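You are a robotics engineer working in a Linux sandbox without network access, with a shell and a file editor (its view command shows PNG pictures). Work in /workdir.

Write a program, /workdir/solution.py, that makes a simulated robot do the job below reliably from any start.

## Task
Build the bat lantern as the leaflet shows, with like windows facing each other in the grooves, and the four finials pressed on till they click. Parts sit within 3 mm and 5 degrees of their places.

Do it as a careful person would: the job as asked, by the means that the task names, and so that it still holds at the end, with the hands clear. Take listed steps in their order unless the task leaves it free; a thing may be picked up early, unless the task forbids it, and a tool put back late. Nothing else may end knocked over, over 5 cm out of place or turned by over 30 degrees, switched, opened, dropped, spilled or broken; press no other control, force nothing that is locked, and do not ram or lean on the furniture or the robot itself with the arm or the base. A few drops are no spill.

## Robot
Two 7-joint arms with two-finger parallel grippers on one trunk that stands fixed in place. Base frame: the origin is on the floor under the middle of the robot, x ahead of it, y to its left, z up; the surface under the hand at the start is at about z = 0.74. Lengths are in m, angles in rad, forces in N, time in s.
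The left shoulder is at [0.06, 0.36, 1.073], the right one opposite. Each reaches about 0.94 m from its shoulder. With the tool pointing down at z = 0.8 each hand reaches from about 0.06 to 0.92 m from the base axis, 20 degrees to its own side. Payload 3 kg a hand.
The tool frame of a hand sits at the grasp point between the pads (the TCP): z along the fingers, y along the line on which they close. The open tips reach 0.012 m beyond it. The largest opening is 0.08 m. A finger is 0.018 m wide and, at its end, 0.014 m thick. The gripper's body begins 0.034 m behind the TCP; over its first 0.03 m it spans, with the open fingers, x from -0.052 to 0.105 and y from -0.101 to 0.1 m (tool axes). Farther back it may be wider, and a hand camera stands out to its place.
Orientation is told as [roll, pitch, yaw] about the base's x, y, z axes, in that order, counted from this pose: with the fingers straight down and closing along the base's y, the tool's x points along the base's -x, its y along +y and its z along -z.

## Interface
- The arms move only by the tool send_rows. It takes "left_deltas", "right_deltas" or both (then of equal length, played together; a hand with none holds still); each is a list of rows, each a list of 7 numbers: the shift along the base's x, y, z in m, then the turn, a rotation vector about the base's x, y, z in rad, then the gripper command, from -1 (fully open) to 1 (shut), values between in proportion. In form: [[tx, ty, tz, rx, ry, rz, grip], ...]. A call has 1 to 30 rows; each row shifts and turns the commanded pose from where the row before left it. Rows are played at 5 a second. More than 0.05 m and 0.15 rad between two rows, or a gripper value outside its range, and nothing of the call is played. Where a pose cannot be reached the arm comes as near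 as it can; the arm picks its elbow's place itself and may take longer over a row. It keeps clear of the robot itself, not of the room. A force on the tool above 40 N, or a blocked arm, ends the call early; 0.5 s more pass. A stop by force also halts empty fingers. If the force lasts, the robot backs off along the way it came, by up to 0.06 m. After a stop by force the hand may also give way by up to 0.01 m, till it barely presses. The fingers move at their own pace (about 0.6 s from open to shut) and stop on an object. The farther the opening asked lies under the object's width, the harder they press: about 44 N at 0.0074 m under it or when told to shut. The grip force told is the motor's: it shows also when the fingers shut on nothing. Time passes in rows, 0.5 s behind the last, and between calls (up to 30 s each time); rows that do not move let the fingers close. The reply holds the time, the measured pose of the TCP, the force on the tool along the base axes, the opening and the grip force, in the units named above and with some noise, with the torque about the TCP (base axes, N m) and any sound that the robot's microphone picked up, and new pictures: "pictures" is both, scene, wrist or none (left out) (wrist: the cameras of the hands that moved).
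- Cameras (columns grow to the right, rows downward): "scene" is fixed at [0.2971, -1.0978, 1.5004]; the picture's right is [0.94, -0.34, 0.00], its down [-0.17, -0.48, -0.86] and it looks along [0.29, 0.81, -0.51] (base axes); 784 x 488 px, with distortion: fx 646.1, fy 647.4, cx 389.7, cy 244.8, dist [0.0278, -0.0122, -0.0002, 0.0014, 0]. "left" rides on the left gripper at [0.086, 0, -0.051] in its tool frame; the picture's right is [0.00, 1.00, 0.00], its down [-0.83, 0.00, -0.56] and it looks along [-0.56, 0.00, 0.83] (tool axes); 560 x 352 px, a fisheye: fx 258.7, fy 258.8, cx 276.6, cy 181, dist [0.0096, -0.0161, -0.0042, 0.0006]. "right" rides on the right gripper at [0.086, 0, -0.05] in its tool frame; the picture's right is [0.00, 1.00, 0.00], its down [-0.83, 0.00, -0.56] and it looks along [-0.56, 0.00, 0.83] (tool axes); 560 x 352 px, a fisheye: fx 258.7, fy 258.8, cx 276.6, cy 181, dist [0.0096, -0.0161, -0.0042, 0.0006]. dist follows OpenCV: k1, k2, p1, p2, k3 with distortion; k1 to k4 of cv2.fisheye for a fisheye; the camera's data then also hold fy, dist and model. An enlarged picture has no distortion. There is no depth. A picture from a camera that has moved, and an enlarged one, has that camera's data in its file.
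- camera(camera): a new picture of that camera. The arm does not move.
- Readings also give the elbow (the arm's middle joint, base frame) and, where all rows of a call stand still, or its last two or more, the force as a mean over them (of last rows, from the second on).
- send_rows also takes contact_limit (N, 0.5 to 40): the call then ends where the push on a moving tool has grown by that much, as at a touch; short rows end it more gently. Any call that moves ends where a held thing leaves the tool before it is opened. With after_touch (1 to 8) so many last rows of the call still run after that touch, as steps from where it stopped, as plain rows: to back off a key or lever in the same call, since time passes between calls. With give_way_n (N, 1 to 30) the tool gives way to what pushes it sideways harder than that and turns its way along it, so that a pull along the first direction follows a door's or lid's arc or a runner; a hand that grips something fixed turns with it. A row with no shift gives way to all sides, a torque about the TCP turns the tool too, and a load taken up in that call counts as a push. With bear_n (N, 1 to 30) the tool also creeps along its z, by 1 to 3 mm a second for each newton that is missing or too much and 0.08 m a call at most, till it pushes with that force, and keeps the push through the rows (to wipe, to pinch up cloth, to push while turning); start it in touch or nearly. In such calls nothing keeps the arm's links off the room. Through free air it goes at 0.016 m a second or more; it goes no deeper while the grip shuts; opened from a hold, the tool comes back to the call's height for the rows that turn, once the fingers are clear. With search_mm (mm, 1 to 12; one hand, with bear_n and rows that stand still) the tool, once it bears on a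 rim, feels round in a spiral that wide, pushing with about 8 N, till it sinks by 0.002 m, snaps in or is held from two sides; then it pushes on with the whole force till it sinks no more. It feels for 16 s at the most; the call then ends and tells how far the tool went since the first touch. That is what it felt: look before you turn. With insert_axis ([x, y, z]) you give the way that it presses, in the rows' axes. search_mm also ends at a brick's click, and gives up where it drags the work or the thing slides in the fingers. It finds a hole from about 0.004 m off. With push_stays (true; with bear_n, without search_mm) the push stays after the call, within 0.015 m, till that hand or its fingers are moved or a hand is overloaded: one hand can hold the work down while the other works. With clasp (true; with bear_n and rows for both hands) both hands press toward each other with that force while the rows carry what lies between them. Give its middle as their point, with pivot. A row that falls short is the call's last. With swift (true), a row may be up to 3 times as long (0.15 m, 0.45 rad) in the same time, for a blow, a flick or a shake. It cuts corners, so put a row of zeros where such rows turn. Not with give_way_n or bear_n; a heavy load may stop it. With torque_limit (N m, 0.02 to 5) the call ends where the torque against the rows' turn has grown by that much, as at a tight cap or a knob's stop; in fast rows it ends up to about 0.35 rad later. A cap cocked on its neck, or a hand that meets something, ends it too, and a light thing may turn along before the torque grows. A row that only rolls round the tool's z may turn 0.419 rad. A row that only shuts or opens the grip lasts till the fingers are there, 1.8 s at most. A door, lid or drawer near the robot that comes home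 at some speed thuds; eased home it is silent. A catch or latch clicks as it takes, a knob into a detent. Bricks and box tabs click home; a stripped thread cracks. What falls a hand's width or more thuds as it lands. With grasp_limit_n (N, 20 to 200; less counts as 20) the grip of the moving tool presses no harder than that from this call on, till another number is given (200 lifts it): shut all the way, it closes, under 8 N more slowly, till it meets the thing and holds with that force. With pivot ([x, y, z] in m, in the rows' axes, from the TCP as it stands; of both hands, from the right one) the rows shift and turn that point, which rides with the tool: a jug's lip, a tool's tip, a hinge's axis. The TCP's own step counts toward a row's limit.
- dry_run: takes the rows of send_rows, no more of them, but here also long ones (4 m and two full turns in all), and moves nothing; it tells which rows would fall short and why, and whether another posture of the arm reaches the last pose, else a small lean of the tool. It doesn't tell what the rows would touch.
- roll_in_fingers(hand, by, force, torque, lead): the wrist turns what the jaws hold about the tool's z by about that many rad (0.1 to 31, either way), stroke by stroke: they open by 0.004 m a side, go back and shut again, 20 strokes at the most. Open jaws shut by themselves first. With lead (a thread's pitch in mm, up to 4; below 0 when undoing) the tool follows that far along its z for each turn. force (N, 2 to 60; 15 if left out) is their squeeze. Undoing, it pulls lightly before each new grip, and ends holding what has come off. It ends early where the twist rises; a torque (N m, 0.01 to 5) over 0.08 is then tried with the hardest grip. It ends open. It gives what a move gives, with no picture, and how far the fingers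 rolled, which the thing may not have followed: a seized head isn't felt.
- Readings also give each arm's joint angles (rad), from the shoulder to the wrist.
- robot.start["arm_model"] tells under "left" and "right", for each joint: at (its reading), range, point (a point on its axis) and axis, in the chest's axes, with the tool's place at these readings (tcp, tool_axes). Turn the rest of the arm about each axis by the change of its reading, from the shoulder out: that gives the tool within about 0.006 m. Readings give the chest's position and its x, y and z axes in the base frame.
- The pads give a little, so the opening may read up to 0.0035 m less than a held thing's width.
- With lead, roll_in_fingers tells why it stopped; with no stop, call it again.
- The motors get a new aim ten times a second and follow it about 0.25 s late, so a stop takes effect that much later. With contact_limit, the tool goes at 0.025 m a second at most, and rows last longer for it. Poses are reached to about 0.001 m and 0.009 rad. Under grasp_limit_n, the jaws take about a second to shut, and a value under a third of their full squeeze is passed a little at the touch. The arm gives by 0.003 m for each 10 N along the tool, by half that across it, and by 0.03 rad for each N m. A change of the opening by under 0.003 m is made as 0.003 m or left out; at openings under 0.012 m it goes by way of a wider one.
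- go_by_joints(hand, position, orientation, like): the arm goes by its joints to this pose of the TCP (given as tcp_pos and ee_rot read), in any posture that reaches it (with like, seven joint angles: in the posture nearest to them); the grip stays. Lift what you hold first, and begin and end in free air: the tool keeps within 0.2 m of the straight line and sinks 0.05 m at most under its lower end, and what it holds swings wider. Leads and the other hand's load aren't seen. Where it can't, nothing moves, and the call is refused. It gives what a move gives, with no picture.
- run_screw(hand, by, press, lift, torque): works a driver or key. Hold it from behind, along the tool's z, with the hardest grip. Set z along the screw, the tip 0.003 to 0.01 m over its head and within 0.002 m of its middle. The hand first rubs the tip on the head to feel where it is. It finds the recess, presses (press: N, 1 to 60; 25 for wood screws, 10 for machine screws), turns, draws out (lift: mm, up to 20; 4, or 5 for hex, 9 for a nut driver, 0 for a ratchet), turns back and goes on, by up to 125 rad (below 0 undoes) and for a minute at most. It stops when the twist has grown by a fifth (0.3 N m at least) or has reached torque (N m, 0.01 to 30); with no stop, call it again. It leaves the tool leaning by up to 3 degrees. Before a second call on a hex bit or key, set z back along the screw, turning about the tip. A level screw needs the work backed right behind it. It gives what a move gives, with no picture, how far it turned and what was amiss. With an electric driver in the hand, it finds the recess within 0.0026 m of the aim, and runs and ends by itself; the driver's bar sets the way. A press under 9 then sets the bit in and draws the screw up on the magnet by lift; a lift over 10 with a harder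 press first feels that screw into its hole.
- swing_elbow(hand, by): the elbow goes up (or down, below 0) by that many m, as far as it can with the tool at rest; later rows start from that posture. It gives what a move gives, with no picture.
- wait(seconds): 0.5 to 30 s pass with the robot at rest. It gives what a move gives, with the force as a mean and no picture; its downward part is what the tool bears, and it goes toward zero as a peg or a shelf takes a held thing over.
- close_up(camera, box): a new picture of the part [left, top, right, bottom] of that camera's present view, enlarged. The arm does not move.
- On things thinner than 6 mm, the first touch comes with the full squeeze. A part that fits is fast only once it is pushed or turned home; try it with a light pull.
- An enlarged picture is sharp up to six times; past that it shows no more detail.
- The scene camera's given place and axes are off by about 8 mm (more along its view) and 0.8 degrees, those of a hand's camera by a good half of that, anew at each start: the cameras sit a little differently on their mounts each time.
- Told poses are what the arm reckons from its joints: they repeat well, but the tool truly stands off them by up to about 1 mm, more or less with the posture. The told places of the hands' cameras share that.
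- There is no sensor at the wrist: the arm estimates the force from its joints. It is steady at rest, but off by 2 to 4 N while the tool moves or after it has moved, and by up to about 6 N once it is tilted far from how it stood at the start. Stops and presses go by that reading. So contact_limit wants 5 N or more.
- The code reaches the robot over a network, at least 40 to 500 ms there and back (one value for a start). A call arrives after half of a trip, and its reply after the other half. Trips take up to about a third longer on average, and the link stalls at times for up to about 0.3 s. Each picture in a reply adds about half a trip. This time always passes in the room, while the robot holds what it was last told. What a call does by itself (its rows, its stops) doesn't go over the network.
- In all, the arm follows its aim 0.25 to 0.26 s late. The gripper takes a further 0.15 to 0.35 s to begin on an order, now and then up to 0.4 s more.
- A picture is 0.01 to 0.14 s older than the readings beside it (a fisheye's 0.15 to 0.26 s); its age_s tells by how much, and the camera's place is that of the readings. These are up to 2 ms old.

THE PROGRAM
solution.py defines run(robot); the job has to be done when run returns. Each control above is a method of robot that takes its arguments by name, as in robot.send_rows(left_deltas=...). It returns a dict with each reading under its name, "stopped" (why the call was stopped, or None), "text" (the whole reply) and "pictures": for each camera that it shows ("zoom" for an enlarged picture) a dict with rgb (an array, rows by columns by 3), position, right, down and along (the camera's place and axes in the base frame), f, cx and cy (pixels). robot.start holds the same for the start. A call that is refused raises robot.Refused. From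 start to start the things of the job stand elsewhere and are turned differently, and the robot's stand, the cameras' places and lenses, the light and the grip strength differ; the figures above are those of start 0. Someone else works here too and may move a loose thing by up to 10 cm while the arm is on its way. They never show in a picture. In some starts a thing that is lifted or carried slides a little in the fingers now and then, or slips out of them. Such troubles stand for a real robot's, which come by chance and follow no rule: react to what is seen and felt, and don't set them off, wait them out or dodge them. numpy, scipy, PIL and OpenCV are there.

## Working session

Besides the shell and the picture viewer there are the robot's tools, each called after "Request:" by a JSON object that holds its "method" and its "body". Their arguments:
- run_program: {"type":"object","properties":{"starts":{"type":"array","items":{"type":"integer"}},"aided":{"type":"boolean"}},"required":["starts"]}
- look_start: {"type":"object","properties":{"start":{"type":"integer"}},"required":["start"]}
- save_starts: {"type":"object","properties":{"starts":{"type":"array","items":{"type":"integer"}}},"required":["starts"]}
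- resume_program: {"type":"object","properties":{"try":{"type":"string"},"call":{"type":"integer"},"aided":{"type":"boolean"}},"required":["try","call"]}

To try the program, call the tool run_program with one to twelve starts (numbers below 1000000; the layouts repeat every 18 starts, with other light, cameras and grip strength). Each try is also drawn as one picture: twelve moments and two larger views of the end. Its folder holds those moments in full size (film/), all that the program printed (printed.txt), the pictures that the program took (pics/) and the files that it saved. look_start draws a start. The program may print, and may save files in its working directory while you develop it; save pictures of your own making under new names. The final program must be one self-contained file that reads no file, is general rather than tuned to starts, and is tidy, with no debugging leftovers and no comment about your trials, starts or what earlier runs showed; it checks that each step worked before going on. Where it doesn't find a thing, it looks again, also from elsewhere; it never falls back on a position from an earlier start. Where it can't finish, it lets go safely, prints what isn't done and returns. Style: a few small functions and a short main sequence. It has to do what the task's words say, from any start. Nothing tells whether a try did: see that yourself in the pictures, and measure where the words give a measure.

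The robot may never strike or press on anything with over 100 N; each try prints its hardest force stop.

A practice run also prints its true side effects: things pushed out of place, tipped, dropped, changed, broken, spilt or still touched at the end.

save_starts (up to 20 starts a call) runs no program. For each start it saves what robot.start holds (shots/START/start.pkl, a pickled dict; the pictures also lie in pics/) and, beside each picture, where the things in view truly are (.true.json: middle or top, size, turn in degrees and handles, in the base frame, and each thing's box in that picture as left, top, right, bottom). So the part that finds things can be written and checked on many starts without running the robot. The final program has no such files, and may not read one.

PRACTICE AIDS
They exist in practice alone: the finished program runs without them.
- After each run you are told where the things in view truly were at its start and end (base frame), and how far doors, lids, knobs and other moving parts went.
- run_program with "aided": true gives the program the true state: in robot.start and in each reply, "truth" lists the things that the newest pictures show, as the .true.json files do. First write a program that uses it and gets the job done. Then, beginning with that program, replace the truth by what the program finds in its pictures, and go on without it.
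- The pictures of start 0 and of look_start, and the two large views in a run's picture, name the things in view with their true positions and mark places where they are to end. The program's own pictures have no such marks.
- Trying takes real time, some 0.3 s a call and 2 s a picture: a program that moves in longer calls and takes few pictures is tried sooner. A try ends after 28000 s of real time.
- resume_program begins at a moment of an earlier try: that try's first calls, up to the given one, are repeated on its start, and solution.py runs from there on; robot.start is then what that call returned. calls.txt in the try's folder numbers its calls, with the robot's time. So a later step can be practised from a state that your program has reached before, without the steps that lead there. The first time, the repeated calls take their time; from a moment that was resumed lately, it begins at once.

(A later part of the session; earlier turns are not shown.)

```bash
cd /workdir; cat src/d_arm.py
```

```text
# ---------------------------------------------------------------- the arms

FINGER = Shape([block(9, 7, -6, 12, 0, 7), np.r_[rectangle(9, 7, -6, 0, 9), rectangle(11, 10, -34, 0, 17)]], spacing=3)
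PALM = Shape([np.r_[rectangle(24, 100, -34), block(32, 100, -100, -50)], block(13, 18, -77, -43, -39),
              np.array([(x, y, z) for x, z in ((85, -45), (106, -64), (84, -80), (30, -90), (30, -70)) for y in (-22, 22)]),
              lathed((-260, 48), (-100, 48))], spacing=4)
PAD_EDGES = (([(7.2, 42, 11.2), (7.2, 50.7, 11.2), (8.6, 49.9, -5.2)], X),
             ([(7.6, 48.6, -5.5), (-8.6, 48.6, -5.5), (-8.6, 42, -5.5)], -Z))
OPEN_PADS = Shape([], [(np.array(line) * (1, side, 1), normal) for line, normal in PAD_EDGES for side in (1, -1)], 0.3)
WIDEST = 0.08
WATCHPOST = np.array([0.395, 0.316])  # over which point the left hand waits while the right one works


class Trouble(Exception):
    """A step did not go as it should."""


class Setback(Trouble):
    """A trouble that may be met only a few times before the job is given up."""


def hand(tool, opening):
    return [(FINGER, tool @ spin(Z, side) @ pose(Y * opening / 2)) for side in (0, 180)] + [(PALM, tool)]


class Arm:
    """One arm with its gripper and camera. While it holds a part, part.place is tool @ hold."""

    def __init__(self, robot, side):
        self.robot, self.side, self.sign = robot, side, 1 if side == "left" else -1
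        self.grip, self.part, self.hold, self.width = -1.0, None, None, 0
        self.mount, self.mat, self.snapped = np.eye(4), None, False
        self.read(robot.start)
        model = robot.start["arm_model"][side]
        self.axes, self.pivots = unit(np.array(model["axis"])), np.add(model["point"], robot.start["chest position"])
        self.first_joints, self.first_tool = self.joints, self.tool
        self.limits = np.array(model["range"]) + (0.12, -0.12)
        self.limits[[3, 5], 0] = 0.65, 0.25
        self.lens = robot.start["pictures"][side]
        self.eye = inv(self.tool) @ View(self.lens).told

    def read(self, reply):
        turn = Rotation.from_euler("xyz", reply[f"{self.side}_ee_rot"]).as_rotvec()
        self.tool = pose(reply[f"{self.side}_tcp_pos"], turn) @ DOWN
        self.joints, self.opening = np.array(reply[f"{self.side}_joint angles"]), reply[f"{self.side}_opening"]

    def forward(self, joints):
        """The tool's pose at these joint angles, and each joint's axis and pivot."""
        motion, axes, pivots = np.eye(4), [], []
        for axis, pivot, angle in zip(self.axes, self.pivots, joints - self.first_joints):
            axes.append(motion[:3, :3] @ axis)
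            pivots.append(moved(motion, pivot))
            turn = pose(turn=axis * angle)
            turn[:3, 3] = pivot - turn[:3, :3] @ pivot
            motion = motion @ turn
        return motion @ self.first_tool, np.array(axes), np.array(pivots)

    def posture(self, goal):
        """Joint angles that reach a pose well inside their ranges, elbow up and clear of the other hand; else None."""
        joints = np.array([0, 0.2, 0, 1.9, 0, 0.9, 0])
        joints[6] = step_between(self.forward(joints)[0], goal)[3:] @ self.axes[6]
        for _ in range(25):
            tool, axes, pivots = self.forward(joints)
            error = step_between(tool, goal)
            if norm(error) < 1e-3:
                joints[6] = (joints[6] - self.limits[6, 0]) % (2 * np.pi) + self.limits[6, 0]
                within = ((joints > self.limits[:, 0]) & (joints < self.limits[:, 1])).all()
                return joints if within and norm(pivots[4, :2] - WATCHPOST * (1, -self.sign)) > 0.18 else None
            slopes = np.c_[np.cross(axes, tool[:3, 3] - pivots), axes].T * (1, 1, 0, 1, 1, 1, 1)
            change = slopes.T @ np.linalg.solve(slopes @ slopes.T + 1e-4 * np.eye(6), error)
            joints += change / max(1, 2.5 * norm(change))
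        return None

    def solids(self, tool):
        return hand(tool, self.opening) + ([(self.part.shape, tool @ self.hold)] if self.part else [])

    def play(self, waypoints, stride=0.04, rests=1, **options):
        """Moves straight through the poses. Gives the last reply."""
        rows = []
        for start, goal in zip([self.tool, *waypoints], waypoints):
            step = step_between(start, goal)
            count = int(max(norm(step[:3]) / stride, norm(step[3:]) / 0.14) + 0.99) or 1
            rows += [[*(step / count).tolist(), self.grip]] * count
        rows += [[0.0] * 6 + [self.grip]] * rests
        for first in range(0, len(rows), 30):
            reply = self.robot.send_rows(**{f"{self.side}_deltas": rows[first:first + 30]}, **options)
            self.read(reply)
            self.snapped |= "snap" in reply["text"].partition("heard")[2]
            if self.part and self.opening < self.width / 2:
                part, self.part = self.part, None
                part.last_seen = self.tool @ self.hold
                raise Trouble(f"the {part.kind.name} slipped out of the fingers")
            if reply["stopped"]:
                break
        return reply

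    def set_opening(self, opening):
        self.grip = float(1 - 2 * min(opening, WIDEST) / WIDEST)
        self.play([])

    def feel(self, goal):
        """Creeps down to a pose, and eases off if it touches something on the way."""
        if self.play([goal], 1.5 * MM, contact_limit=7)["stopped"]:
            self.play([raised(self.tool, 0.6 * MM)])

    def bear(self, force, **options):
        """Pushes straight down with a force."""
        self.play([], rests=8, bear_n=force, insert_axis=[0, 0, -1], **options)

    def settle(self, goal, tip, tolerance):
        """Comes down to a pose again and again, till a point of the tool is sideways where it should be."""
        for _ in range(4):
            if self.play([raised(goal, 3 * MM), goal], 4 * MM, contact_limit=10)["stopped"]:
                return False
            if norm((moved(self.tool, tip) - moved(goal, tip))[:2]) < tolerance:
                break
        return True

    def travel(self, goal, things):
        """Goes up, across at the least height that clears the things, and down to the goal."""
        joints = self.posture(goal)
        if joints is None:
            raise Trouble(f"the {self.side} arm cannot reach that far")
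        count = int(max(norm(goal[:3, 3] - self.tool[:3, 3]) / 0.04, abs(joints - self.joints).max() / 0.12)) + 1
        path = np.array([self.forward(between)[0] for between in np.linspace(self.joints, joints, count + 1)])
        path[0], path[-1] = self.tool, goal
        path[:, :3, 3] = np.linspace(self.tool[:3, 3], goal[:3, 3], count + 1)
        for height in np.arange(path[:, 2, 3].min(), 1.1, 0.02):
            path[:, 2, 3] = path[:, 2, 3].clip(height)
            if count == 1 or all(gap(self.solids(tool), things) > 0.015 for tool in path):
                break
        stopped = self.play([*path[int(path[0, 2, 3] == self.tool[2, 3]):], goal])["stopped"]
        if stopped or norm(step_between(self.tool, goal) * np.repeat([10, 1], 3)) > 0.06:
            raise Setback(f"the {self.side} arm did not arrive: {stopped or 'it fell short'}")

    def viewpoint(self, target, distance, heading, slant):
        """The tool pose from which the camera sees a target: slanted from above, and more so if that is out of reach."""
        tools = [spin(Z, heading * self.sign) @ spin(Y, 34 - slant - more) @ DOWN for more in (0, 12, 24)]
        tools = [pose(target - moved(tool @ self.eye, Z * distance)) @ tool for tool in tools]
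        return next((tool for tool in tools if self.posture(tool) is not None), None)

    def look(self, points=None):
        """The camera's whole view, or a close-up of the points."""
        if points is None:
            picture = self.robot.camera(camera=self.side)["pictures"][self.side]
        else:
            size = np.array(self.lens["rgb"].shape[1::-1])
            pixels = lens_pixels(self.lens, moved(inv(self.tool @ self.eye @ self.mount), points)).clip(0, size)
            half = np.clip(np.ptp(pixels, axis=0).max() / 2 + 20, 47, size[1] / 2)
            middle = ((pixels.min(0) + pixels.max(0)) / 2).clip(half, size - half)
            box = np.r_[middle - half, middle + half].round().astype(int).tolist()
            picture = self.robot.close_up(camera=self.side, box=box)["pictures"]["zoom"]
        view = View(picture, self.mount)
        self.tool = view.told @ inv(self.eye)
        view.screens = self.solids(self.tool)[:2]
        return view

    def pad_sights(self):
        """The corners of the open pads, and where close-ups show them, as (view, points, pixels)."""
        self.set_opening(WIDEST)
        corners = OPEN_PADS.corners
        views = [self.look(moved(self.tool, corners[corners[:, 1] * side > 0])) for side in (-1, 1)]
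        for view in views:
            view.screens = []
        rough = [fit(OPEN_PADS, self.tool, views, (5, 5, 5, 0.5, 0.5, 0.5))[0] for _ in range(6)]
        found, share = best_fit(fit(OPEN_PADS, guess, views, (1, 1, 1, 0.5, 0.5, 0.5)) for guess in rough)
        return [(view, moved(self.tool, corners), view.pixels(moved(found, corners))) for view in views if share > 0.7]

    def calibrate(self, base, things):
        """Finds how the camera sits on the hand, from its own pads and the base. Gives the base's pose."""
        pads = self.pad_sights()
        sights, top = [], rectangle(56, 56, 16)[:4] * MM

        def misfit(x):
            mount, corners = pose(x[:3], x[3:6]), moved(base @ pose(x[6:9], Z * x[9]), top)
            errors = [x[:10] / (0.005, 0.005, 0.005, 0.01, 0.01, 0.01, 0.05, 0.05, 0.001, 0.1), x[10:] / 0.0004]
            errors += [(view.pixels(points, view.told @ mount) - pixels) / 3 for view, points, pixels in pads]
            errors += [(view.pixels(corners + slack, view.told @ mount) - pixels) / 0.3
                       for (view, pixels), slack in zip(sights, x[10:].reshape(-1, 3))]
            return np.concatenate([error.ravel() for error in errors])

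        x = least_squares(misfit, np.zeros(19), x_scale=MM).x
        for angle in ((0.33, 0, 40), (0.26, -80, 25), (0.22, 20, 25)):
            self.mount, guess = pose(x[:3], x[3:6]), base @ pose(x[6:9], Z * x[9])
            if (tool := self.viewpoint(moved(guess, top).mean(0), *angle)) is None:
                continue
            self.travel(tool, things)
            view = self.look(moved(guess, top))
            found, share = fit(BASE, guess, [view], (6, 6, 3, 0.7, 0.7, 2))
            if share > 0.5:
                sights.append((view, view.pixels(moved(found, top))))
                x = least_squares(misfit, x, x_scale=MM).x
        if len(sights) < 2:
            raise Trouble("the base is not where it was seen")
        self.mount = pose(x[:3], x[3:6])
        return base @ pose(x[6:9], Z * x[9])
```

```bash
cd /workdir; cat src/e_plan.py
```

```text
# ---------------------------------------------------------------- planning

Plan = namedtuple("Plan", "cost arm turn grip goal seats")
SLACK = 10 * MM  # how much wider than a part the fingers open
CELL = 15 * MM  # the step in which ways across the table are searched
MAKESHIFT = 8  # grips that cost this much serve only to set a part aside


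def by_edges(grip):
    """Whether a grip spans a whole window."""
    return grip.width > 0.06


def early_release(grip):
    """A window held by its edges is let go this far above its seat, before the fingers meet the pins."""
    return 0.122 - grip.site[2, 3] if by_edges(grip) else 0


def grasp(place, shape, grip, leeway=0):
    """The tool pose for a grip, raised till the fingertips clear what the part rests on; None if too high."""
    pad = (8, 3, 12.6) if by_edges(grip) else (6.8, 3, 10.4)
    site = place @ grip.site
    tool = site @ pose(-3.5 * MM * Z)
    tips = lowest(hand(tool, grip.width + SLACK)[:2])
    tool = raised(tool, max(0, lowest([(shape, place)]) + grip.clearance - tips))
    return tool if (abs(moved(inv(tool), site[:3, 3])) < np.array(pad) * MM + leeway).all() else None


def awkwardness(arm, tools):
    """A first guess at how hard tool poses are for an arm: leaning, twisted or far away."""
    heading = np.arctan2(-tools[..., 1, 0], -tools[..., 0, 0]) + arm.sign * 30 * DEG
    reach = norm(tools[..., :2, 3] - 0.2 * tools[..., :2, 2] - arm.pivots[0, :2], axis=-1)
    return (tilt(tools) / 25) ** 2 + 0.2 * (1 - np.cos(heading)) + (reach / 0.8) ** 6 + 30 * tools[..., 2, 1] ** 2


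def crowding(arm, tool, opening, things, floor, lift):
    """How tight it is to bring the hand straight down to a pose; infinite where it can't be done."""
    room = lowest([(PALM, tool)]) - floor - 2 * MM
    for height in (0, 0.015, 0.03, 0.06, 0.1):
        room = gap(hand(raised(tool, height), opening), things, min(room, 0.015)) if room > MM else 0
    postures = [arm.posture(raised(tool, height)) for height in (0, lift) if room > MM]
    if not postures or any(joints is None for joints in postures):
        return np.inf
    wrist = arm.forward(postures[0])[2][4:5]
    clear = all(shape.distance(moved(inv(place), wrist))[0] > 0.075 for shape, place in things)
    return 5 * MM / room + postures[0][4] ** 2 / 4 if clear and wrist[0, 2] > floor + 0.08 else np.inf


def grasps(part):
    """Each (grip, turn of the part, tool pose) that takes a part from above."""
    for grip, yaw in product(part.kind.grips, range(0, 360, 360 // part.kind.turns)):
        tool = grasp(part.place @ spin(Z, yaw), part.shape, grip)
        if tool is not None and tool[2, 2] < -0.6 and abs(tool[2, 1]) < 0.45:
            yield grip, spin(Z, yaw), tool


def grasp_options(arms, part, places, costs, seats):
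    """Each grasp that has not been tried twice, with the tool's poses at the goals and a first guess at the costs."""
    steepest = np.where(seats, -0.93 if part.shape is FINIAL else -0.24, -0.6)
    for grip, turn, tool in grasps(part):
        puts = places @ inv(part.place @ turn) @ tool
        allowed = (puts[:, 2, 2] < steepest) & (abs(puts[:, 2, 1]) < 0.3) & ~(seats & (grip.cost >= MAKESHIFT))
        repeats = sum(norm(tool - earlier) < 0.1 for earlier in part.grasps)
        for arm in arms if allowed.any() and repeats < 2 else []:
            guesses = np.where(allowed, costs + awkwardness(arm, puts), np.inf) + awkwardness(arm, tool)
            yield guesses + grip.cost + 3 * repeats, arm, turn, grip, tool, puts


def best_plan(arms, part, goals, things, floor):
    """The easiest way to take a part to one of the goals, given as (pose, cost, whether it is the seat)."""
    places, costs, seats = (np.array(column) for column in zip(*goals))
    sorts = [np.flatnonzero(costs // 5 == level) for level in np.unique(costs // 5)]
    options = sorted(grasp_options(arms, part, places, costs, seats), key=lambda option: option[0].min())
    best, itself = Plan(np.inf, *[None] * 5), [(part.shape, part.place)]
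    for guesses, arm, turn, grip, tool, puts in options:
        if guesses.min() + 0.7 >= best.cost:
            break
        opening = min(grip.width + SLACK, WIDEST)
        taking = crowding(arm, tool, opening, things + itself, lowest(itself), 0.055)
        for index in np.concatenate([sort[np.argsort(guesses[sort])[:12]] for sort in sorts]):
            if guesses[index] + taking + 0.35 < best.cost:
                early = early_release(grip) * seats[index]
                lift = part.kind.depth * seats[index] + 0.025 - early
                putting = crowding(arm, raised(puts[index], early), opening, things, floor(places[index, :3, 3]), lift)
                if guesses[index] + taking + putting < best.cost:
                    best = Plan(guesses[index] + taking + putting, arm, turn, grip, places[index], seats[index])
    return best if best.arm else None


def pokes(arms, points, leans):
    """Each (arm, tool pose) that sets the shut fingers down on one of the (point, cost), the easiest first."""
    ways = [(arm, pose(point) @ spin(Z, heading) @ spin(Y, lean) @ DOWN @ at(8 * np.sign(lean), 5, -12), cost)
            for arm, (point, cost), heading, lean in product(arms, points, range(0, 360, 30), leans)]
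    return [way[:2] for way in sorted(ways, key=lambda way: awkwardness(*way[:2]) + 5 * way[2])]


def points_behind(part, heading, floor):
    """From where a fingertip can sweep into a part: on the floor, over the holders or near the part's top."""
    cloud = moved(part.place, part.shape.cloud)
    top = cloud[:, 2].max()
    heights = {floor - 2 * MM, floor + 13.5 * MM, max(top - 8 * MM, floor + 13.5 * MM)}
    for height, aside in product([height for height in heights if height < top - 3 * MM], (0, -0.3, 0.3, -0.6, 0.6)):
        above = moved(spin(Z, -heading), cloud[cloud[:, 2] > height + MM] * (1, 1, 0))
        line = above.mean(0) + aside * np.ptp(above[:, 1]) / 2 * Y - np.outer(np.arange(0.1, 0, -0.002), X)
        yield moved(spin(Z, heading), line[np.argmax(KDTree(above).query(line)[0] < 0.022)]) + height * Z, abs(aside)


def points_on(part, heading, floor):
    """Where a fingertip can press on a part to draw it along, which it follows only in part."""
    for aside in (0, -0.55, 0.55):
        inner = moved(part.place, part.shape.middle + aside * part.shape.half * Z)
        line = inner + np.outer(np.arange(0.06, -0.001, -0.0005), Z)
        for point in line[part.shape.distance(moved(inv(part.place), line)) < 0][:1]:
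            yield point - 3 * MM * Z, abs(aside)


def way_out(arms, part, things, floor, free):
    """The shortest chain of free shifts that takes a part to where it can be grasped or will topple; else None."""
    ways = [(arm, tool, min(grip.width + SLACK, WIDEST)) for grip, _, tool in grasps(part) for arm in arms]
    steps = sorted(product((-1, 0, 1), (-1, 0, 1), [0]), key=norm)
    paths, reached = [np.zeros((1, 3))], {(0, 0, 0)}
    for path in paths:
        motion = pose(path[-1] * CELL)
        takeable = (crowding(arm, motion @ tool, opening, things, floor, 0.055) < 2 for arm, tool, opening in ways)
        if len(path) > 2 and (any(takeable) if ways else gap([(part.shape, motion @ part.place)], things) > 0.02):
            return path * CELL
        for cell in path[-1] + steps if len(path) < 22 else []:
            if tuple(cell) not in reached and free(cell * CELL):
                paths.append(np.r_[path, [cell]])
            reached.add(tuple(cell))
    return None


def sweeps(arms, part, things, floor):
    """Lists of (heading, shift), the best first: toward a way out, then toward more room."""
    cloud = moved(part.place, part.shape.cloud)
    foot = cloud[cloud[:, 2] < cloud[:, 2].min() + 4 * MM] + 2.5 * MM * Z

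    def room(shift):
        return gap([(part.shape, pose(shift) @ part.place)], things, 0.05)

    def free(shift):
        """The part can ride up on low things, but its foot can't."""
        stumbles = (shape.distance(moved(inv(place), foot + shift)).min() < -MM for shape, place in things)
        return room(shift + 18 * MM * Z) > -MM and not any(stumbles)

    shifts = [(heading, shift) for heading in range(0, 360, 15)
              for shift in takewhile(free, np.outer(np.arange(1, 10) * CELL, moved(spin(Z, heading), X)))]
    if (path := way_out(arms, part, things, floor, free)) is not None:
        yield ranked(shifts, lambda shift: (CELL * np.arange(len(path)) - 2 * norm(path - shift, axis=1)).max() - CELL)
    yield ranked(shifts, lambda shift: 0.02 + room(shift) - abs(norm(shift) - 0.05) / 10)


def ranked(shifts, gain):
    """The (heading, shift) that gain something, the best first."""
    gains = np.array([gain(shift) for _, shift in shifts])
    return [shifts[index] for index in np.argsort(-gains) if gains[index] > 0]


def best_sweep(arms, part, things, floor):
    """How the shut fingers can move a part toward the open, as (arm, first tool pose, shift); else None."""
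    @cache
    def starts(points, heading):
        ways = pokes(arms, list(points(part, heading, floor)), range(-45, 46, 15))
        ways = (way for way in ways if gap(hand(raised(way[1], 9 * MM), 0), [(part.shape, part.place)]) > 0)
        ways = (way for way in ways if all(norm((way[1] - earlier)[:3, 3]) > 0.01 for earlier in part.grasps))
        return list(islice((way for way in ways if crowding(*way, 0, things, floor, 0.04) < 6), 80))

    for shifts in sweeps(arms, part, things, floor):
        for points, (heading, shift) in product((points_behind, points_on), shifts):
            shift = shift + CELL * unit(shift)
            for arm, tool in starts(points, heading * (points is points_behind)):
                if all(crowding(arm, pose(shift * share) @ tool, 0, things, floor, 0.04) < 6 for share in (1, 0.5, 0.25, 0.75)):
                    return arm, tool, shift
    return None
```

```bash
cd /workdir; cat src/f_job.py
```

```text
# ---------------------------------------------------------------- the table

LOOKOUTS = [((-0.03, 0.17), 0.38, 0, 22), ((0.05, 0.12), 0.33, -70, 25), ((0.1, 0.08), 0.3, 0, 10),
            ((-0.18, 0.15), 0.36, 0, 5), ((0, 0.38), 0.34, 0, 25), ((0.08, 0.25), 0.3, 50, 25)]
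SURE = 0.55  # the share of its edges that must show for a thing to count as seen
TURN, MOST_TRIES = 7, 40  # steps with one part before another of its kind is taken up, and before giving up


class Bench:
    """What is known of the things on the table, and the looking that keeps it true."""

    def __init__(self, robot):
        self.robot, self.arms = robot, [Arm(robot, side) for side in ("left", "right")]
        self.parts = lantern_parts()
        self.base, self.board, self.working = self.parts[0], None, list(self.arms)

    def things(self, *left_out):
        fixed = [] if self.board is None else [(BOARD, self.board), (BACKDROP, self.board)]
        return fixed + [(part.shape, part.place) for part in self.parts if part.place is not None and part not in left_out]

    def lantern(self):
        return [part for part in self.parts if part.seated]

    def over_base(self, point):
        return self.base.seated and abs(moved(inv(self.base.place), point)[:2]).max() < BASE.half[0]

    def floor(self, point):
        """The height of the base, the mat or the table under a point."""
        if self.board is None:
            return TABLE_MIDDLE[2]
        x, y, _ = moved(inv(self.board), point) / MM
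        return self.board[2, 3] + (16 if self.over_base(point) else 0 if x > -140 and abs(y) < 360 else -6) * MM

    def seat_of(self, part):
        """Where a part belongs, going by where the parts that bear it really stand."""
        planned = np.array([point for _, point in part.supports]) * MM
        found = np.array([moved(bearer.place @ inv(bearer.seat), point) for (bearer, _), point in zip(part.supports, planned)])
        yaw = np.angle(np.vdot(*[(points - points.mean(0)) @ (1, 1j, 0) for points in (planned, found)]))
        return pose(found.mean(0), Z * yaw) @ pose(-planned.mean(0)) @ part.seat

    def in_seat(self, part):
        """A part that has missed its seat stands at least 6 mm too high, or further aside than that."""
        if part.place is None or not all(bearer.seated for bearer, _ in part.supports):
            return False
        off = offsets(part.shape, part.place, self.seat_of(part))
        return off[:, 2].max() < 3.5 * MM and norm(off, axis=1).max() < 7 * MM

    def use(self, arm):
        """Takes any other arm aside, to where its camera watches the work."""
        for other in self.working:
            if other is not arm:
                other.travel(other.viewpoint(TABLE_MIDDLE + 0.12 * Z, 0.56, -50, 66), self.things())
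        self.working = [arm] if arm else []

    def lookouts(self, near=None):
        """Takes the hands to one lookout after another, first to some that face a given point."""
        middle = TABLE_MIDDLE if self.board is None else self.board[:3, 3]
        arms = sorted(self.arms, key=lambda arm: arm not in self.working)
        tools = [(arm, arm.viewpoint(near * (1, 1, 0) + middle * Z, 0.3, heading, 22))
                 for arm in arms for heading in (0, -80) if near is not None]
        tools += [(arm, arm.viewpoint(middle + (x, y * arm.sign, 0), *angle)) for (x, y), *angle in LOOKOUTS for arm in arms]
        for arm, tool in tools:
            if tool is not None and gap(hand(tool, 0), self.things()) > 0.02:
                self.use(arm)
                arm.set_opening(0)
                arm.travel(tool, self.things())
                view = arm.look()
                arm.mat = mat_tint(view, middle[2]) if arm.mat is None else arm.mat
                yield arm, view

    def fit_lantern(self, view, guess, near, far, held=()):
        """The base's pose by a picture of all that is seated, or None if that does not show."""
        whole = joined([(part.shape, inv(self.base.place) @ part.place) for part in self.lantern()])
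        place, share = fit_near_or_far(whole, guess, [view], near, far, self.things(*self.lantern()) + list(held))
        return place if share > SURE else None

    def follow_lantern(self, view, spread, held=()):
        """Sets the lantern's place by a picture, if it shows there within some mm of where it was."""
        level = at(*self.base.place[:2, 3] / MM, self.board[2, 3] / MM, yaw_of(self.base.place))
        near, far = ((wide, wide, 0.3, 0.1, 0.1, wide / 2) for wide in (spread, 4 * spread))
        place = self.fit_lantern(view, level, near, far, held)
        motion = np.eye(4) if place is None else place @ inv(self.base.place)
        for part in self.lantern():
            part.place = motion @ part.place
        return place is not None

    def side_views(self, arm, points):
        """A close-up by the arm that watches, set right by where the lantern shows in it; none if it does not."""
        other = next(other for other in self.arms if other is not arm)
        view = other.look(np.concatenate([points] + [part.corners() for part in self.lantern()]))
        solids = arm.solids(arm.tool)
        view.screens += solids[:3]
        place = self.fit_lantern(view, self.base.place, (1.5, 1.5, 1.5, 0.05, 0.05, 0.2), (3, 3, 3, 0.05, 0.05, 0.3), solids[3:])
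        if place is None:
            return []
        view.camera = self.base.place @ inv(place) @ view.camera
        return [view]

    def lantern_views(self, arm, points):
        """Close-ups of the lantern and the points by both arms. Follows the lantern, if it has moved."""
        view = arm.look(np.concatenate([points] + [part.corners() for part in self.lantern()]))
        shows = self.follow_lantern(view, 2, arm.solids(arm.tool)[3:])
        sides = self.side_views(arm, points)
        if not shows and not sides:
            any(self.follow_lantern(wide, 13) for _, wide in self.lookouts())
            raise Trouble("the lantern has moved")
        return [view] + sides

    def refit(self, part, views, near, far, held=()):
        """Sets a part's pose by pictures, if it shows in them."""
        place, share = fit_part(part.shape, part.place, views, near, far, self.things(part) + list(held))
        if share > SURE:
            free = not part.seated and not self.over_base(place[:3, 3])
            part.place = grounded(part.shape, place, views[0], self.floor(place[:3, 3])) if free else place
        return share > SURE

    def recognise(self, arm, kind, guesses):
        """The pose of a part of this kind that a close look shows near one of the guesses, or None."""
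        shape, things = kind.shape, self.things()
        around = np.concatenate([moved(guess, shape.corners) for guess in guesses])
        views = [arm.look(around)] + (self.side_views(arm, around) if self.base.seated else [])
        place, share = best_guess(shape, guesses, views, things)
        inside = moved(place, 0.75 * shape.cloud + 0.25 * shape.middle)
        shown = coloured(views[0], kind, inside[None], arm.mat)[0] & views[0].sees(inside, things)
        taken = any(other.distance(moved(inv(there) @ place, [shape.middle]))[0] < 0 for other, there in things)
        sure = share > SURE + 0.1 and shown.mean() > 0.25 and not taken
        return grounded(shape, place, views[0], self.floor(moved(place, shape.middle))) if sure else None

    def sunk(self, part):
        """Where a part would stop if it sank straight down from where it was last seen."""
        place, floor = part.last_seen, self.floor(part.middle())
        while lowest([(part.shape, place)]) > floor + MM and gap([(part.shape, place)], self.things()) > -MM:
            place = raised(place, -MM)
        return place

    def guesses(self, arm, view, part):
        """Batches of poses that are worth a close look for a missing part."""
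        lost = part.last_seen is not None
        if lost and view.sees(moved(place := self.sunk(part), part.shape.corners), []).all():
            yield [place]
        low = [other for other in self.parts if other.shape in (BASE, FRAME) and part.shape is not FRAME]
        for spot in colour_spots(view, part.kind, self.things(*low), TABLE_MIDDLE[2] + 0.008, arm.mat)[:7]:
            for tumbled in (False, True)[:1 + lost]:
                yield list(rests_at(view, part.kind, spot, self.floor(spot), tumbled))

    def search(self, parts, near=None):
        """Finds parts by their colour and shape, from as many lookouts as it takes."""
        for arm, view in self.lookouts(near):
            for kind in KINDS.values():
                missing = [part for part in parts if part.kind is kind and part.place is None]
                for guesses in self.guesses(arm, view, missing[0]) if missing else []:
                    next(part for part in missing if part.place is None).place = self.recognise(arm, kind, guesses)
                    if missing[-1].place is not None:
                        break
            if all(part.place is not None for part in parts):
                return
        raise Setback("not found: " + ", ".join(part.kind.name for part in parts if part.place is None))

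    def find_again(self, part):
        """Searches for a lost part, then measures from two sides how it lies."""
        self.search([part], None if part.last_seen is None else part.middle())
        views = [arm.look(part.corners()) for arm, _ in islice(self.lookouts(part.middle()), 2)]
        if not self.refit(part, views, (2, 2, 2, 3, 3, 3), (5, 5, 8, 8, 8, 5)):
            part.lose()

    def find_board(self, guess):
        """The pose of the mat with its holders."""
        views = [view for _, view in islice(self.lookouts(), 2)]
        others = [thing for thing in self.things() if thing[0] is not BOARD]
        return best_fit(fit(BOARD, guess, views, (wide, wide, 0.3, 0.05, 0.05, wide / 5), others) for wide in (5, 20, 50, 50, 50))[0]

    def follow_board(self):
        """Looks whether the mat has slid, and with it all that is on it."""
        board = self.find_board(self.board)
        if apart(BOARD, board, self.board) > 4 * MM:
            for part in self.parts:
                if part.place is not None and self.floor(part.middle()) >= self.board[2, 3]:
                    part.place = board @ inv(self.board) @ part.place
            self.board = board

    def survey(self):
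        """Finds the base, sets up the cameras on it, then finds the holders and the loose parts."""
        self.base.place = None
        self.use(None)
        self.search([self.base])
        base = at(*self.base.place[:2, 3] / MM, TABLE_MIDDLE[2] / MM, (yaw_of(self.base.place) + 45) % 90 - 45)
        for arm in self.arms:
            self.use(arm)
            base = arm.calibrate(base, self.things())
        self.base.place = base
        self.board, self.base.seated = self.find_board(base), True
        for part in self.parts:
            if part.holder is not None:
                part.place = self.board @ part.holder
        for shapes in ((CANDLE, ROOF), (FINIAL,)):
            with suppress(Trouble):
                self.search([part for part in self.parts if part.shape in shapes])


# ---------------------------------------------------------------- choosing

def free_spots(bench, near, things):
    """Three roomy spots, away from the lantern, that both arms reach."""
    spots = moved(bench.board, np.array(list(product((-190, *range(-100, 131, 30)), range(-320, 321, 40), [0]))) * MM)
    spots[:, 2] = [bench.floor(spot) for spot in spots]
    room = np.min([shape.distance(moved(inv(place), spots + 0.01 * Z)) for shape, place in things], axis=0)
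    merit = np.minimum(room, 0.07) + np.minimum(norm(spots - bench.base.place[:3, 3], axis=1), 0.18)
    merit -= np.max([norm(spots - arm.pivots[0], axis=1) for arm in bench.arms], axis=0) / 8
    merit -= norm(spots - near, axis=1) / 30
    for _ in range(3):
        spot = spots[merit.argmax()]
        merit -= norm(spots - spot, axis=1) < 0.1
        yield spot


def spare_places(bench, part, things):
    """Goals on free spots: standing, or lying, best with the top away from the robot; for a window, also about to lie down."""
    lying = [spin(Z, heading) @ rest @ spin(Z, roll)
             for rest, heading, roll in product(part.kind.rests[1:], range(0, 360, 90), (0, 180))]
    attitudes = [(attitude, 20 if attitude[0, 2] > 0.5 else 23) for attitude in lying]
    leans = {CANDLE: (-15, 0, 15), FINIAL: (-15, 0, 15), ROOF: range(-30, 31, 15), POST: (0,), FRAME: (0,)}.get(part.shape, ())
    attitudes += [(spin(Z, yaw) @ spin(Y, lean), abs(lean) / 15 + (12 if tilt(part.place) < 30 else 5))
                  for yaw in range(0, 360, 30) for lean in leans]
    attitudes += [(spin(Z, yaw) @ spin(X, 14) @ spin(Y, roll), 30)
                  for yaw in range(0, 360, 90) for roll in range(0, 360, 45) if part.shape in (BAT, STAR)]
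    goals = []
    for spot in free_spots(bench, part.middle(), things):
        visits = sum(norm(tool[:3, 3] - spot) < 0.06 for tool in part.grasps)
        goals += [(resting(part.shape, attitude, spot), cost + 3 * visits, False) for attitude, cost in attitudes]
    return goals


def plan_for(bench, part, seat, things):
    """The easiest way to take a part to its seat, if that is wanted, or to a free spot."""
    yaws = range(0, 360, max(30, 360 // part.kind.turns)) if seat else ()
    seats = [(bench.seat_of(part) @ spin(Z, yaw), 0, True) for yaw in yaws]
    return best_plan(bench.arms, part, seats + spare_places(bench, part, things), things, bench.floor)


def shut_in_later(bench, part):
    """Whether a finial lies where it is easier to take now than once the lantern stands."""
    if part.shape is not FINIAL or part.place is None or tilt(part.place) < 30 or part.tries > 2:
        return False
    walls = [other for other in bench.parts if other.shape not in (FINIAL, ROOF)]
    built = [(wall.shape, bench.base.place @ wall.seat) for wall in walls]
    later = plan_for(bench, part, False, bench.things(part, *walls) + built)
    if later and later.cost < 25:
        return False
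    now = plan_for(bench, part, False, bench.things(part))
    return now is not None and (later is None or now.cost < later.cost - 2)


def in_the_way(bench, part):
    """A loose neighbour that keeps the hands off a part, and the plan to set it aside; else None."""
    loose = [other for other in bench.parts if other is not part and not other.seated and other.place is not None]
    loose.sort(key=lambda other: norm(other.middle() - part.middle()))
    for count, other in enumerate(loose[:6], 1):
        if plan_for(bench, part, False, bench.things(part, *loose[:count])):
            plan = plan_for(bench, other, False, bench.things(other))
            return plan and (other, plan)
    return None


def next_part(bench):
    """The part to work on and whether its turn to be seated has come; (None, False) when all are seated."""
    waiting = [part for part in bench.parts if not part.seated]
    due = min((part for part in waiting if part.kind is waiting[0].kind), key=lambda part: part.tries // TURN, default=None)
    lost = (part for part in waiting if part.place is None and part.last_seen is not None and part.tries < 10)
    early = (part for part in waiting if due.shape not in (BASE, FINIAL, ROOF) and shut_in_later(bench, part))
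    part = next(chain(lost, early), due)
    return part, part is due


# ---------------------------------------------------------------- handling

def pick(bench, part, plan):
    """Hovers over a part, looks whether it is still there, and lifts it."""
    arm, grip, expected = plan.arm, plan.grip, part.place
    bench.use(arm)
    arm.set_opening(grip.width + SLACK)
    arm.travel(raised(grasp(part.place @ plan.turn, part.shape, grip), 0.055), bench.things())
    if bench.over_base(part.middle()):
        views = bench.lantern_views(arm, part.corners())
    else:
        views = [arm.look(part.corners())] + (bench.side_views(arm, part.corners()) if part.shape in (BAT, STAR) else [])
    if not bench.refit(part, views, (3, 3, 0.8, 2, 2, 4), (5, 5, 0.8, 3, 3, 8)):
        part.lose()
        raise Trouble(f"the {part.kind.name} is not where it was seen")
    tool = grasp(part.place @ plan.turn, part.shape, grip, MM)
    part.grasps.append(arm.tool if tool is None else tool)
    if tool is None or apart(part.shape, part.place, expected) > 6 * MM:
        raise Trouble(f"the {part.kind.name} has moved")
    if arm.settle(raised(tool, 8 * MM), np.zeros(3), 0.8 * MM):
        arm.feel(raised(tool, -4 * MM * by_edges(grip)))
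    hold = inv(tool) @ part.place @ plan.turn
    hold[:3, 3] += moved(inv(arm.tool), tool[:3, 3]) * (1, 0, 1)
    part.lose()
    if arm.tool[2, 3] > tool[2, 3] + (8 if by_edges(grip) else 3) * MM:
        raise Trouble(f"the fingers met something beside the {part.kind.name}")
    arm.set_opening(0)
    arm.play([])
    if not grip.width / 2 < arm.opening < grip.width + 1.5 * MM:
        raise Trouble(f"the {part.kind.name} is not between the fingers")
    arm.part, arm.width, arm.hold, arm.snapped = part, arm.opening, hold, False
    arm.play([raised(arm.tool, 0.02)], 5 * MM)


def check_hold(bench, arm, views):
    """Sees how the part sits in the fingers now."""
    far = (5, 0.7, 5, 3, 8, 10) if arm.part.shape is ROOF else (5, 0.7, 5, 1, 8, 1)
    place, _ = fit_near_or_far(arm.part.shape, arm.tool @ arm.hold, views, (1.2, 0.4, 1.2, 0.7, 1.5, 0.7), far,
                               bench.things(), arm.tool)
    arm.hold = inv(arm.tool) @ place


def aim(bench, arm, turn):
    """Hovers over the seat, looks at the part and at what will bear it. Gives the part's goal."""
    part = arm.part
    bearers = list(dict.fromkeys(bearer for bearer, _ in part.supports if bearer is not bench.base))
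    arm.travel(raised(bench.seat_of(part), part.kind.depth + 0.025) @ turn @ inv(arm.hold), bench.things())
    views = bench.lantern_views(arm, moved(arm.tool @ arm.hold, part.shape.corners))
    check_hold(bench, arm, views)
    for bearer in bearers:
        shows = bench.refit(bearer, views, (0.7, 0.7, 0.4, 0.7, 0.7, 1.5), (1.5, 1.5, 1, 2, 2, 2), arm.solids(arm.tool)[3:])
        if not shows and part.shape in (BAT, STAR):
            bearer.lose()
            raise Trouble("a post has left its socket")
    return bench.seat_of(part) @ turn


def lower(arm, goal, force):
    """Lowers the held part till it bears with a force. Tells how high over its goal it stops."""
    way = (arm.tool @ arm.hold)[2, 3] - goal[2, 3] + (4 + 0.35 * force) * MM
    arm.play([raised(arm.tool, -way)], MM, contact_limit=force)
    return (arm.tool @ arm.hold)[2, 3] - goal[2, 3]


def push_in(arm, goal):
    """Lowers the held part straight into its seat, feeling for the way in if it lands on the rim."""
    shape, depth = arm.part.shape, arm.part.kind.depth
    if not arm.settle(raised(goal @ inv(arm.hold), depth + 2.5 * MM), arm.hold[:3, 3], 0.4 * MM):
        return False
    left = lower(arm, goal, 7)
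    if left > depth - 2.5 * MM and shape is not FRAME:
        arm.bear(10, search_mm=3)
        left = lower(arm, goal, 7)
    if left > depth - 2.5 * MM:
        return False
    if shape is FINIAL:
        arm.bear(24)
        return True
    return left < 2 * MM or lower(arm, goal, 12) < 2.5 * MM


def slide_in(arm, goal, early, attempt):
    """Puts one corner of the held window into its groove, then the other, and slides it down."""
    aside = (0, 0.5, -0.5)[attempt % 3]
    rim = raised(goal, arm.part.kind.depth)
    tools = [rim @ at(x, aside, z) @ spin(Y, roll) @ inv(arm.hold) for x, z, roll in
             ((-1.5, 4.4, 4), (-1.5, -0.8, 4), (1.2, -0.8, 4), (1.2, -6, 4), (0, -12, 0))]
    if not arm.settle(tools[0], arm.hold[:3, 3], 0.5 * MM) or arm.play(tools[1:], MM, contact_limit=7)["stopped"]:
        return False
    tool = raised(goal @ inv(arm.hold), early)
    arm.play([raised(tool, 5 * MM)], 4 * MM, contact_limit=10)
    if arm.tool[2, 3] < tool[2, 3] + 8 * MM:
        arm.play([raised(tool, 0 if early else -3 * MM)], MM, contact_limit=8)
    return arm.tool[2, 3] < tool[2, 3] + 5 * MM


def let_go(bench, arm, expected, near, far):
    """Opens the fingers, rises and looks where the part has come to rest."""
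    part, arm.part = arm.part, None
    part.place, part.snapped = expected, arm.snapped
    arm.set_opening(arm.width + SLACK)
    arm.play([raised(arm.tool, 0.02), raised(arm.tool, 0.05)], 0.01)
    views = bench.lantern_views(arm, part.corners()) if bench.over_base(part.middle()) else [arm.look(part.corners())]
    if not bench.refit(part, views, near, far) and not part.snapped:
        part.lose()
        raise Trouble(f"the {part.kind.name} did not stay where it was put")


def insert(bench, arm, plan):
    """Sets the held part into its seat, aiming anew each time that it does not go in."""
    part = arm.part
    turn, early = inv(bench.seat_of(part)) @ plan.goal, early_release(plan.grip)
    for attempt in range(6):
        goal = aim(bench, arm, turn)
        if slide_in(arm, goal, early, attempt) if part.shape in (BAT, STAR) else push_in(arm, goal):
            return let_go(bench, arm, goal @ inv(turn), (1, 1, 1, 1, 1, 2), (2, 2, 4 + early / MM / 3, 3, 3, 3))
        arm.play([raised(arm.tool, goal[2, 3] + part.kind.depth + 0.025 - (arm.tool @ arm.hold)[2, 3])], 5 * MM)
    raise Trouble(f"the {part.kind.name} does not go in")


def put_aside(bench, arm, goal):
    """Sets the held part down on a free spot."""
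    shape = arm.part.shape
    arm.travel(raised(goal, 0.03) @ inv(arm.hold), bench.things())
    held = moved(arm.tool @ arm.hold, shape.corners)
    check_hold(bench, arm, [arm.look(held)] + bench.side_views(arm, held))
    tool, floor = goal @ inv(arm.hold), lowest([(shape, goal)])
    tool = raised(tool, floor - lowest(hand(tool, arm.width + SLACK) + arm.solids(tool)[3:]))
    arm.play([raised(tool, 6 * MM)], 0.01)
    arm.feel(raised(tool, -5 * MM))
    rest = pose(goal[:3, 3], np.cross(goal[:3, 2], Z) * (tilt(goal) < 30)) @ pose(-goal[:3, 3]) @ goal
    let_go(bench, arm, raised(rest, floor - lowest([(shape, rest)])), (3, 3, 0.5, 1, 1, 5), (6, 6, 0.5, 1, 1, 10))


def poke(bench, arm, tool):
    """Lowers the shut fingers to a pose, or till they touch something."""
    bench.use(arm)
    arm.set_opening(0)
    arm.travel(raised(tool, 0.04), bench.things())
    arm.settle(raised(tool, 8 * MM), np.zeros(3), 0.8 * MM)
    arm.play([tool], 1.5 * MM, contact_limit=7)


def press(bench, finial):
    """Presses a finial that sits on its pin down with a fingertip, listening for its click."""
    others = bench.things(finial)
    for arm, tool in pokes(bench.arms, [(moved(finial.place, 19 * MM * Z), 0)], [0]):
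        if crowding(arm, tool, 0, others, bench.board[2, 3], 0.04) < 5:
            arm.snapped = False
            poke(bench, arm, tool)
            arm.bear(30)
            arm.play([raised(arm.tool, 0.05)], 0.01)
            finial.snapped = arm.snapped
            break
    if not finial.snapped:
        raise Trouble("the finial has not clicked")


def sweep(bench, part):
    """Sweeps a part that cannot be grasped where it lies into the open, with a fingertip."""
    way = best_sweep(bench.arms, part, bench.things(part), bench.floor(part.middle()))
    if way is None:
        part.lose()
        raise Trouble(f"there is no way to get at the {part.kind.name}")
    arm, tool, shift = way
    part.grasps.append(tool)
    poke(bench, arm, tool)
    part.place = pose(shift) @ part.place
    part.lose()
    tool = raised(tool, max(0, arm.tool[2, 3] - MM - tool[2, 3]))
    arm.play([tool, pose(shift) @ tool], 4 * MM, contact_limit=5.5)
    arm.play([pose(-5 * MM * unit(shift)) @ arm.tool, raised(arm.tool, 0.05)], 0.01)
    bench.follow_board()


def carry(bench, part, plan):
    pick(bench, part, plan)
    insert(bench, plan.arm, plan) if plan.seats else put_aside(bench, plan.arm, plan.goal)


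def advance(bench, part, due):
    """Takes the next step with a part: finds it, presses it home, moves it, lets its like go first, or frees it."""
    if part is bench.base:
        return bench.survey()
    if part.place is None:
        bench.find_again(part)
    elif part.shape is FINIAL and bench.in_seat(part):
        press(bench, part)
    elif plan := plan_for(bench, part, due, bench.things(part)):
        carry(bench, part, plan)
    elif part.tries < TURN and not any(map(bench.over_base, part.corners())):
        part.tries = TURN
    elif obstacle := in_the_way(bench, part):
        carry(bench, *obstacle)
    else:
        sweep(bench, part)
    if part.snapped if part.shape is FINIAL else bench.in_seat(part):
        part.place, part.seated = bench.seat_of(part), True


def recover(bench):
    """Sets down whatever is held, and lifts the hands clear."""
    for arm in [arm for arm in bench.arms if arm.part or arm in bench.working]:
        with suppress(Trouble, bench.robot.Refused):
            if arm.part:
                held = arm.tool @ arm.hold
                bench.use(arm)
                put_aside(bench, arm, resting(arm.part.shape, held, next(free_spots(bench, held[:3, 3], bench.things()))))
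        if arm.part:
            arm.part.last_seen, arm.part = arm.tool @ arm.hold, None
        arm.set_opening(arm.opening + SLACK)
        arm.play([raised(arm.tool, max(0, 0.96 - arm.tool[2, 3]))], 0.01)


def run(robot):
    bench = Bench(robot)
    part, due = next_part(bench)
    while part and part.tries < MOST_TRIES:
        part.tries += 1
        try:
            advance(bench, part, due)
        except (Trouble, robot.Refused) as trouble:
            print(trouble)
            part.tries += TURN * isinstance(trouble, Setback)
            recover(bench)
        part, due = next_part(bench)
    bench.use(None)
    missing = [part.kind.name for part in bench.parts if not part.seated]
    print("Not done: " + ", ".join(missing) if missing else "The lantern is built.")
```

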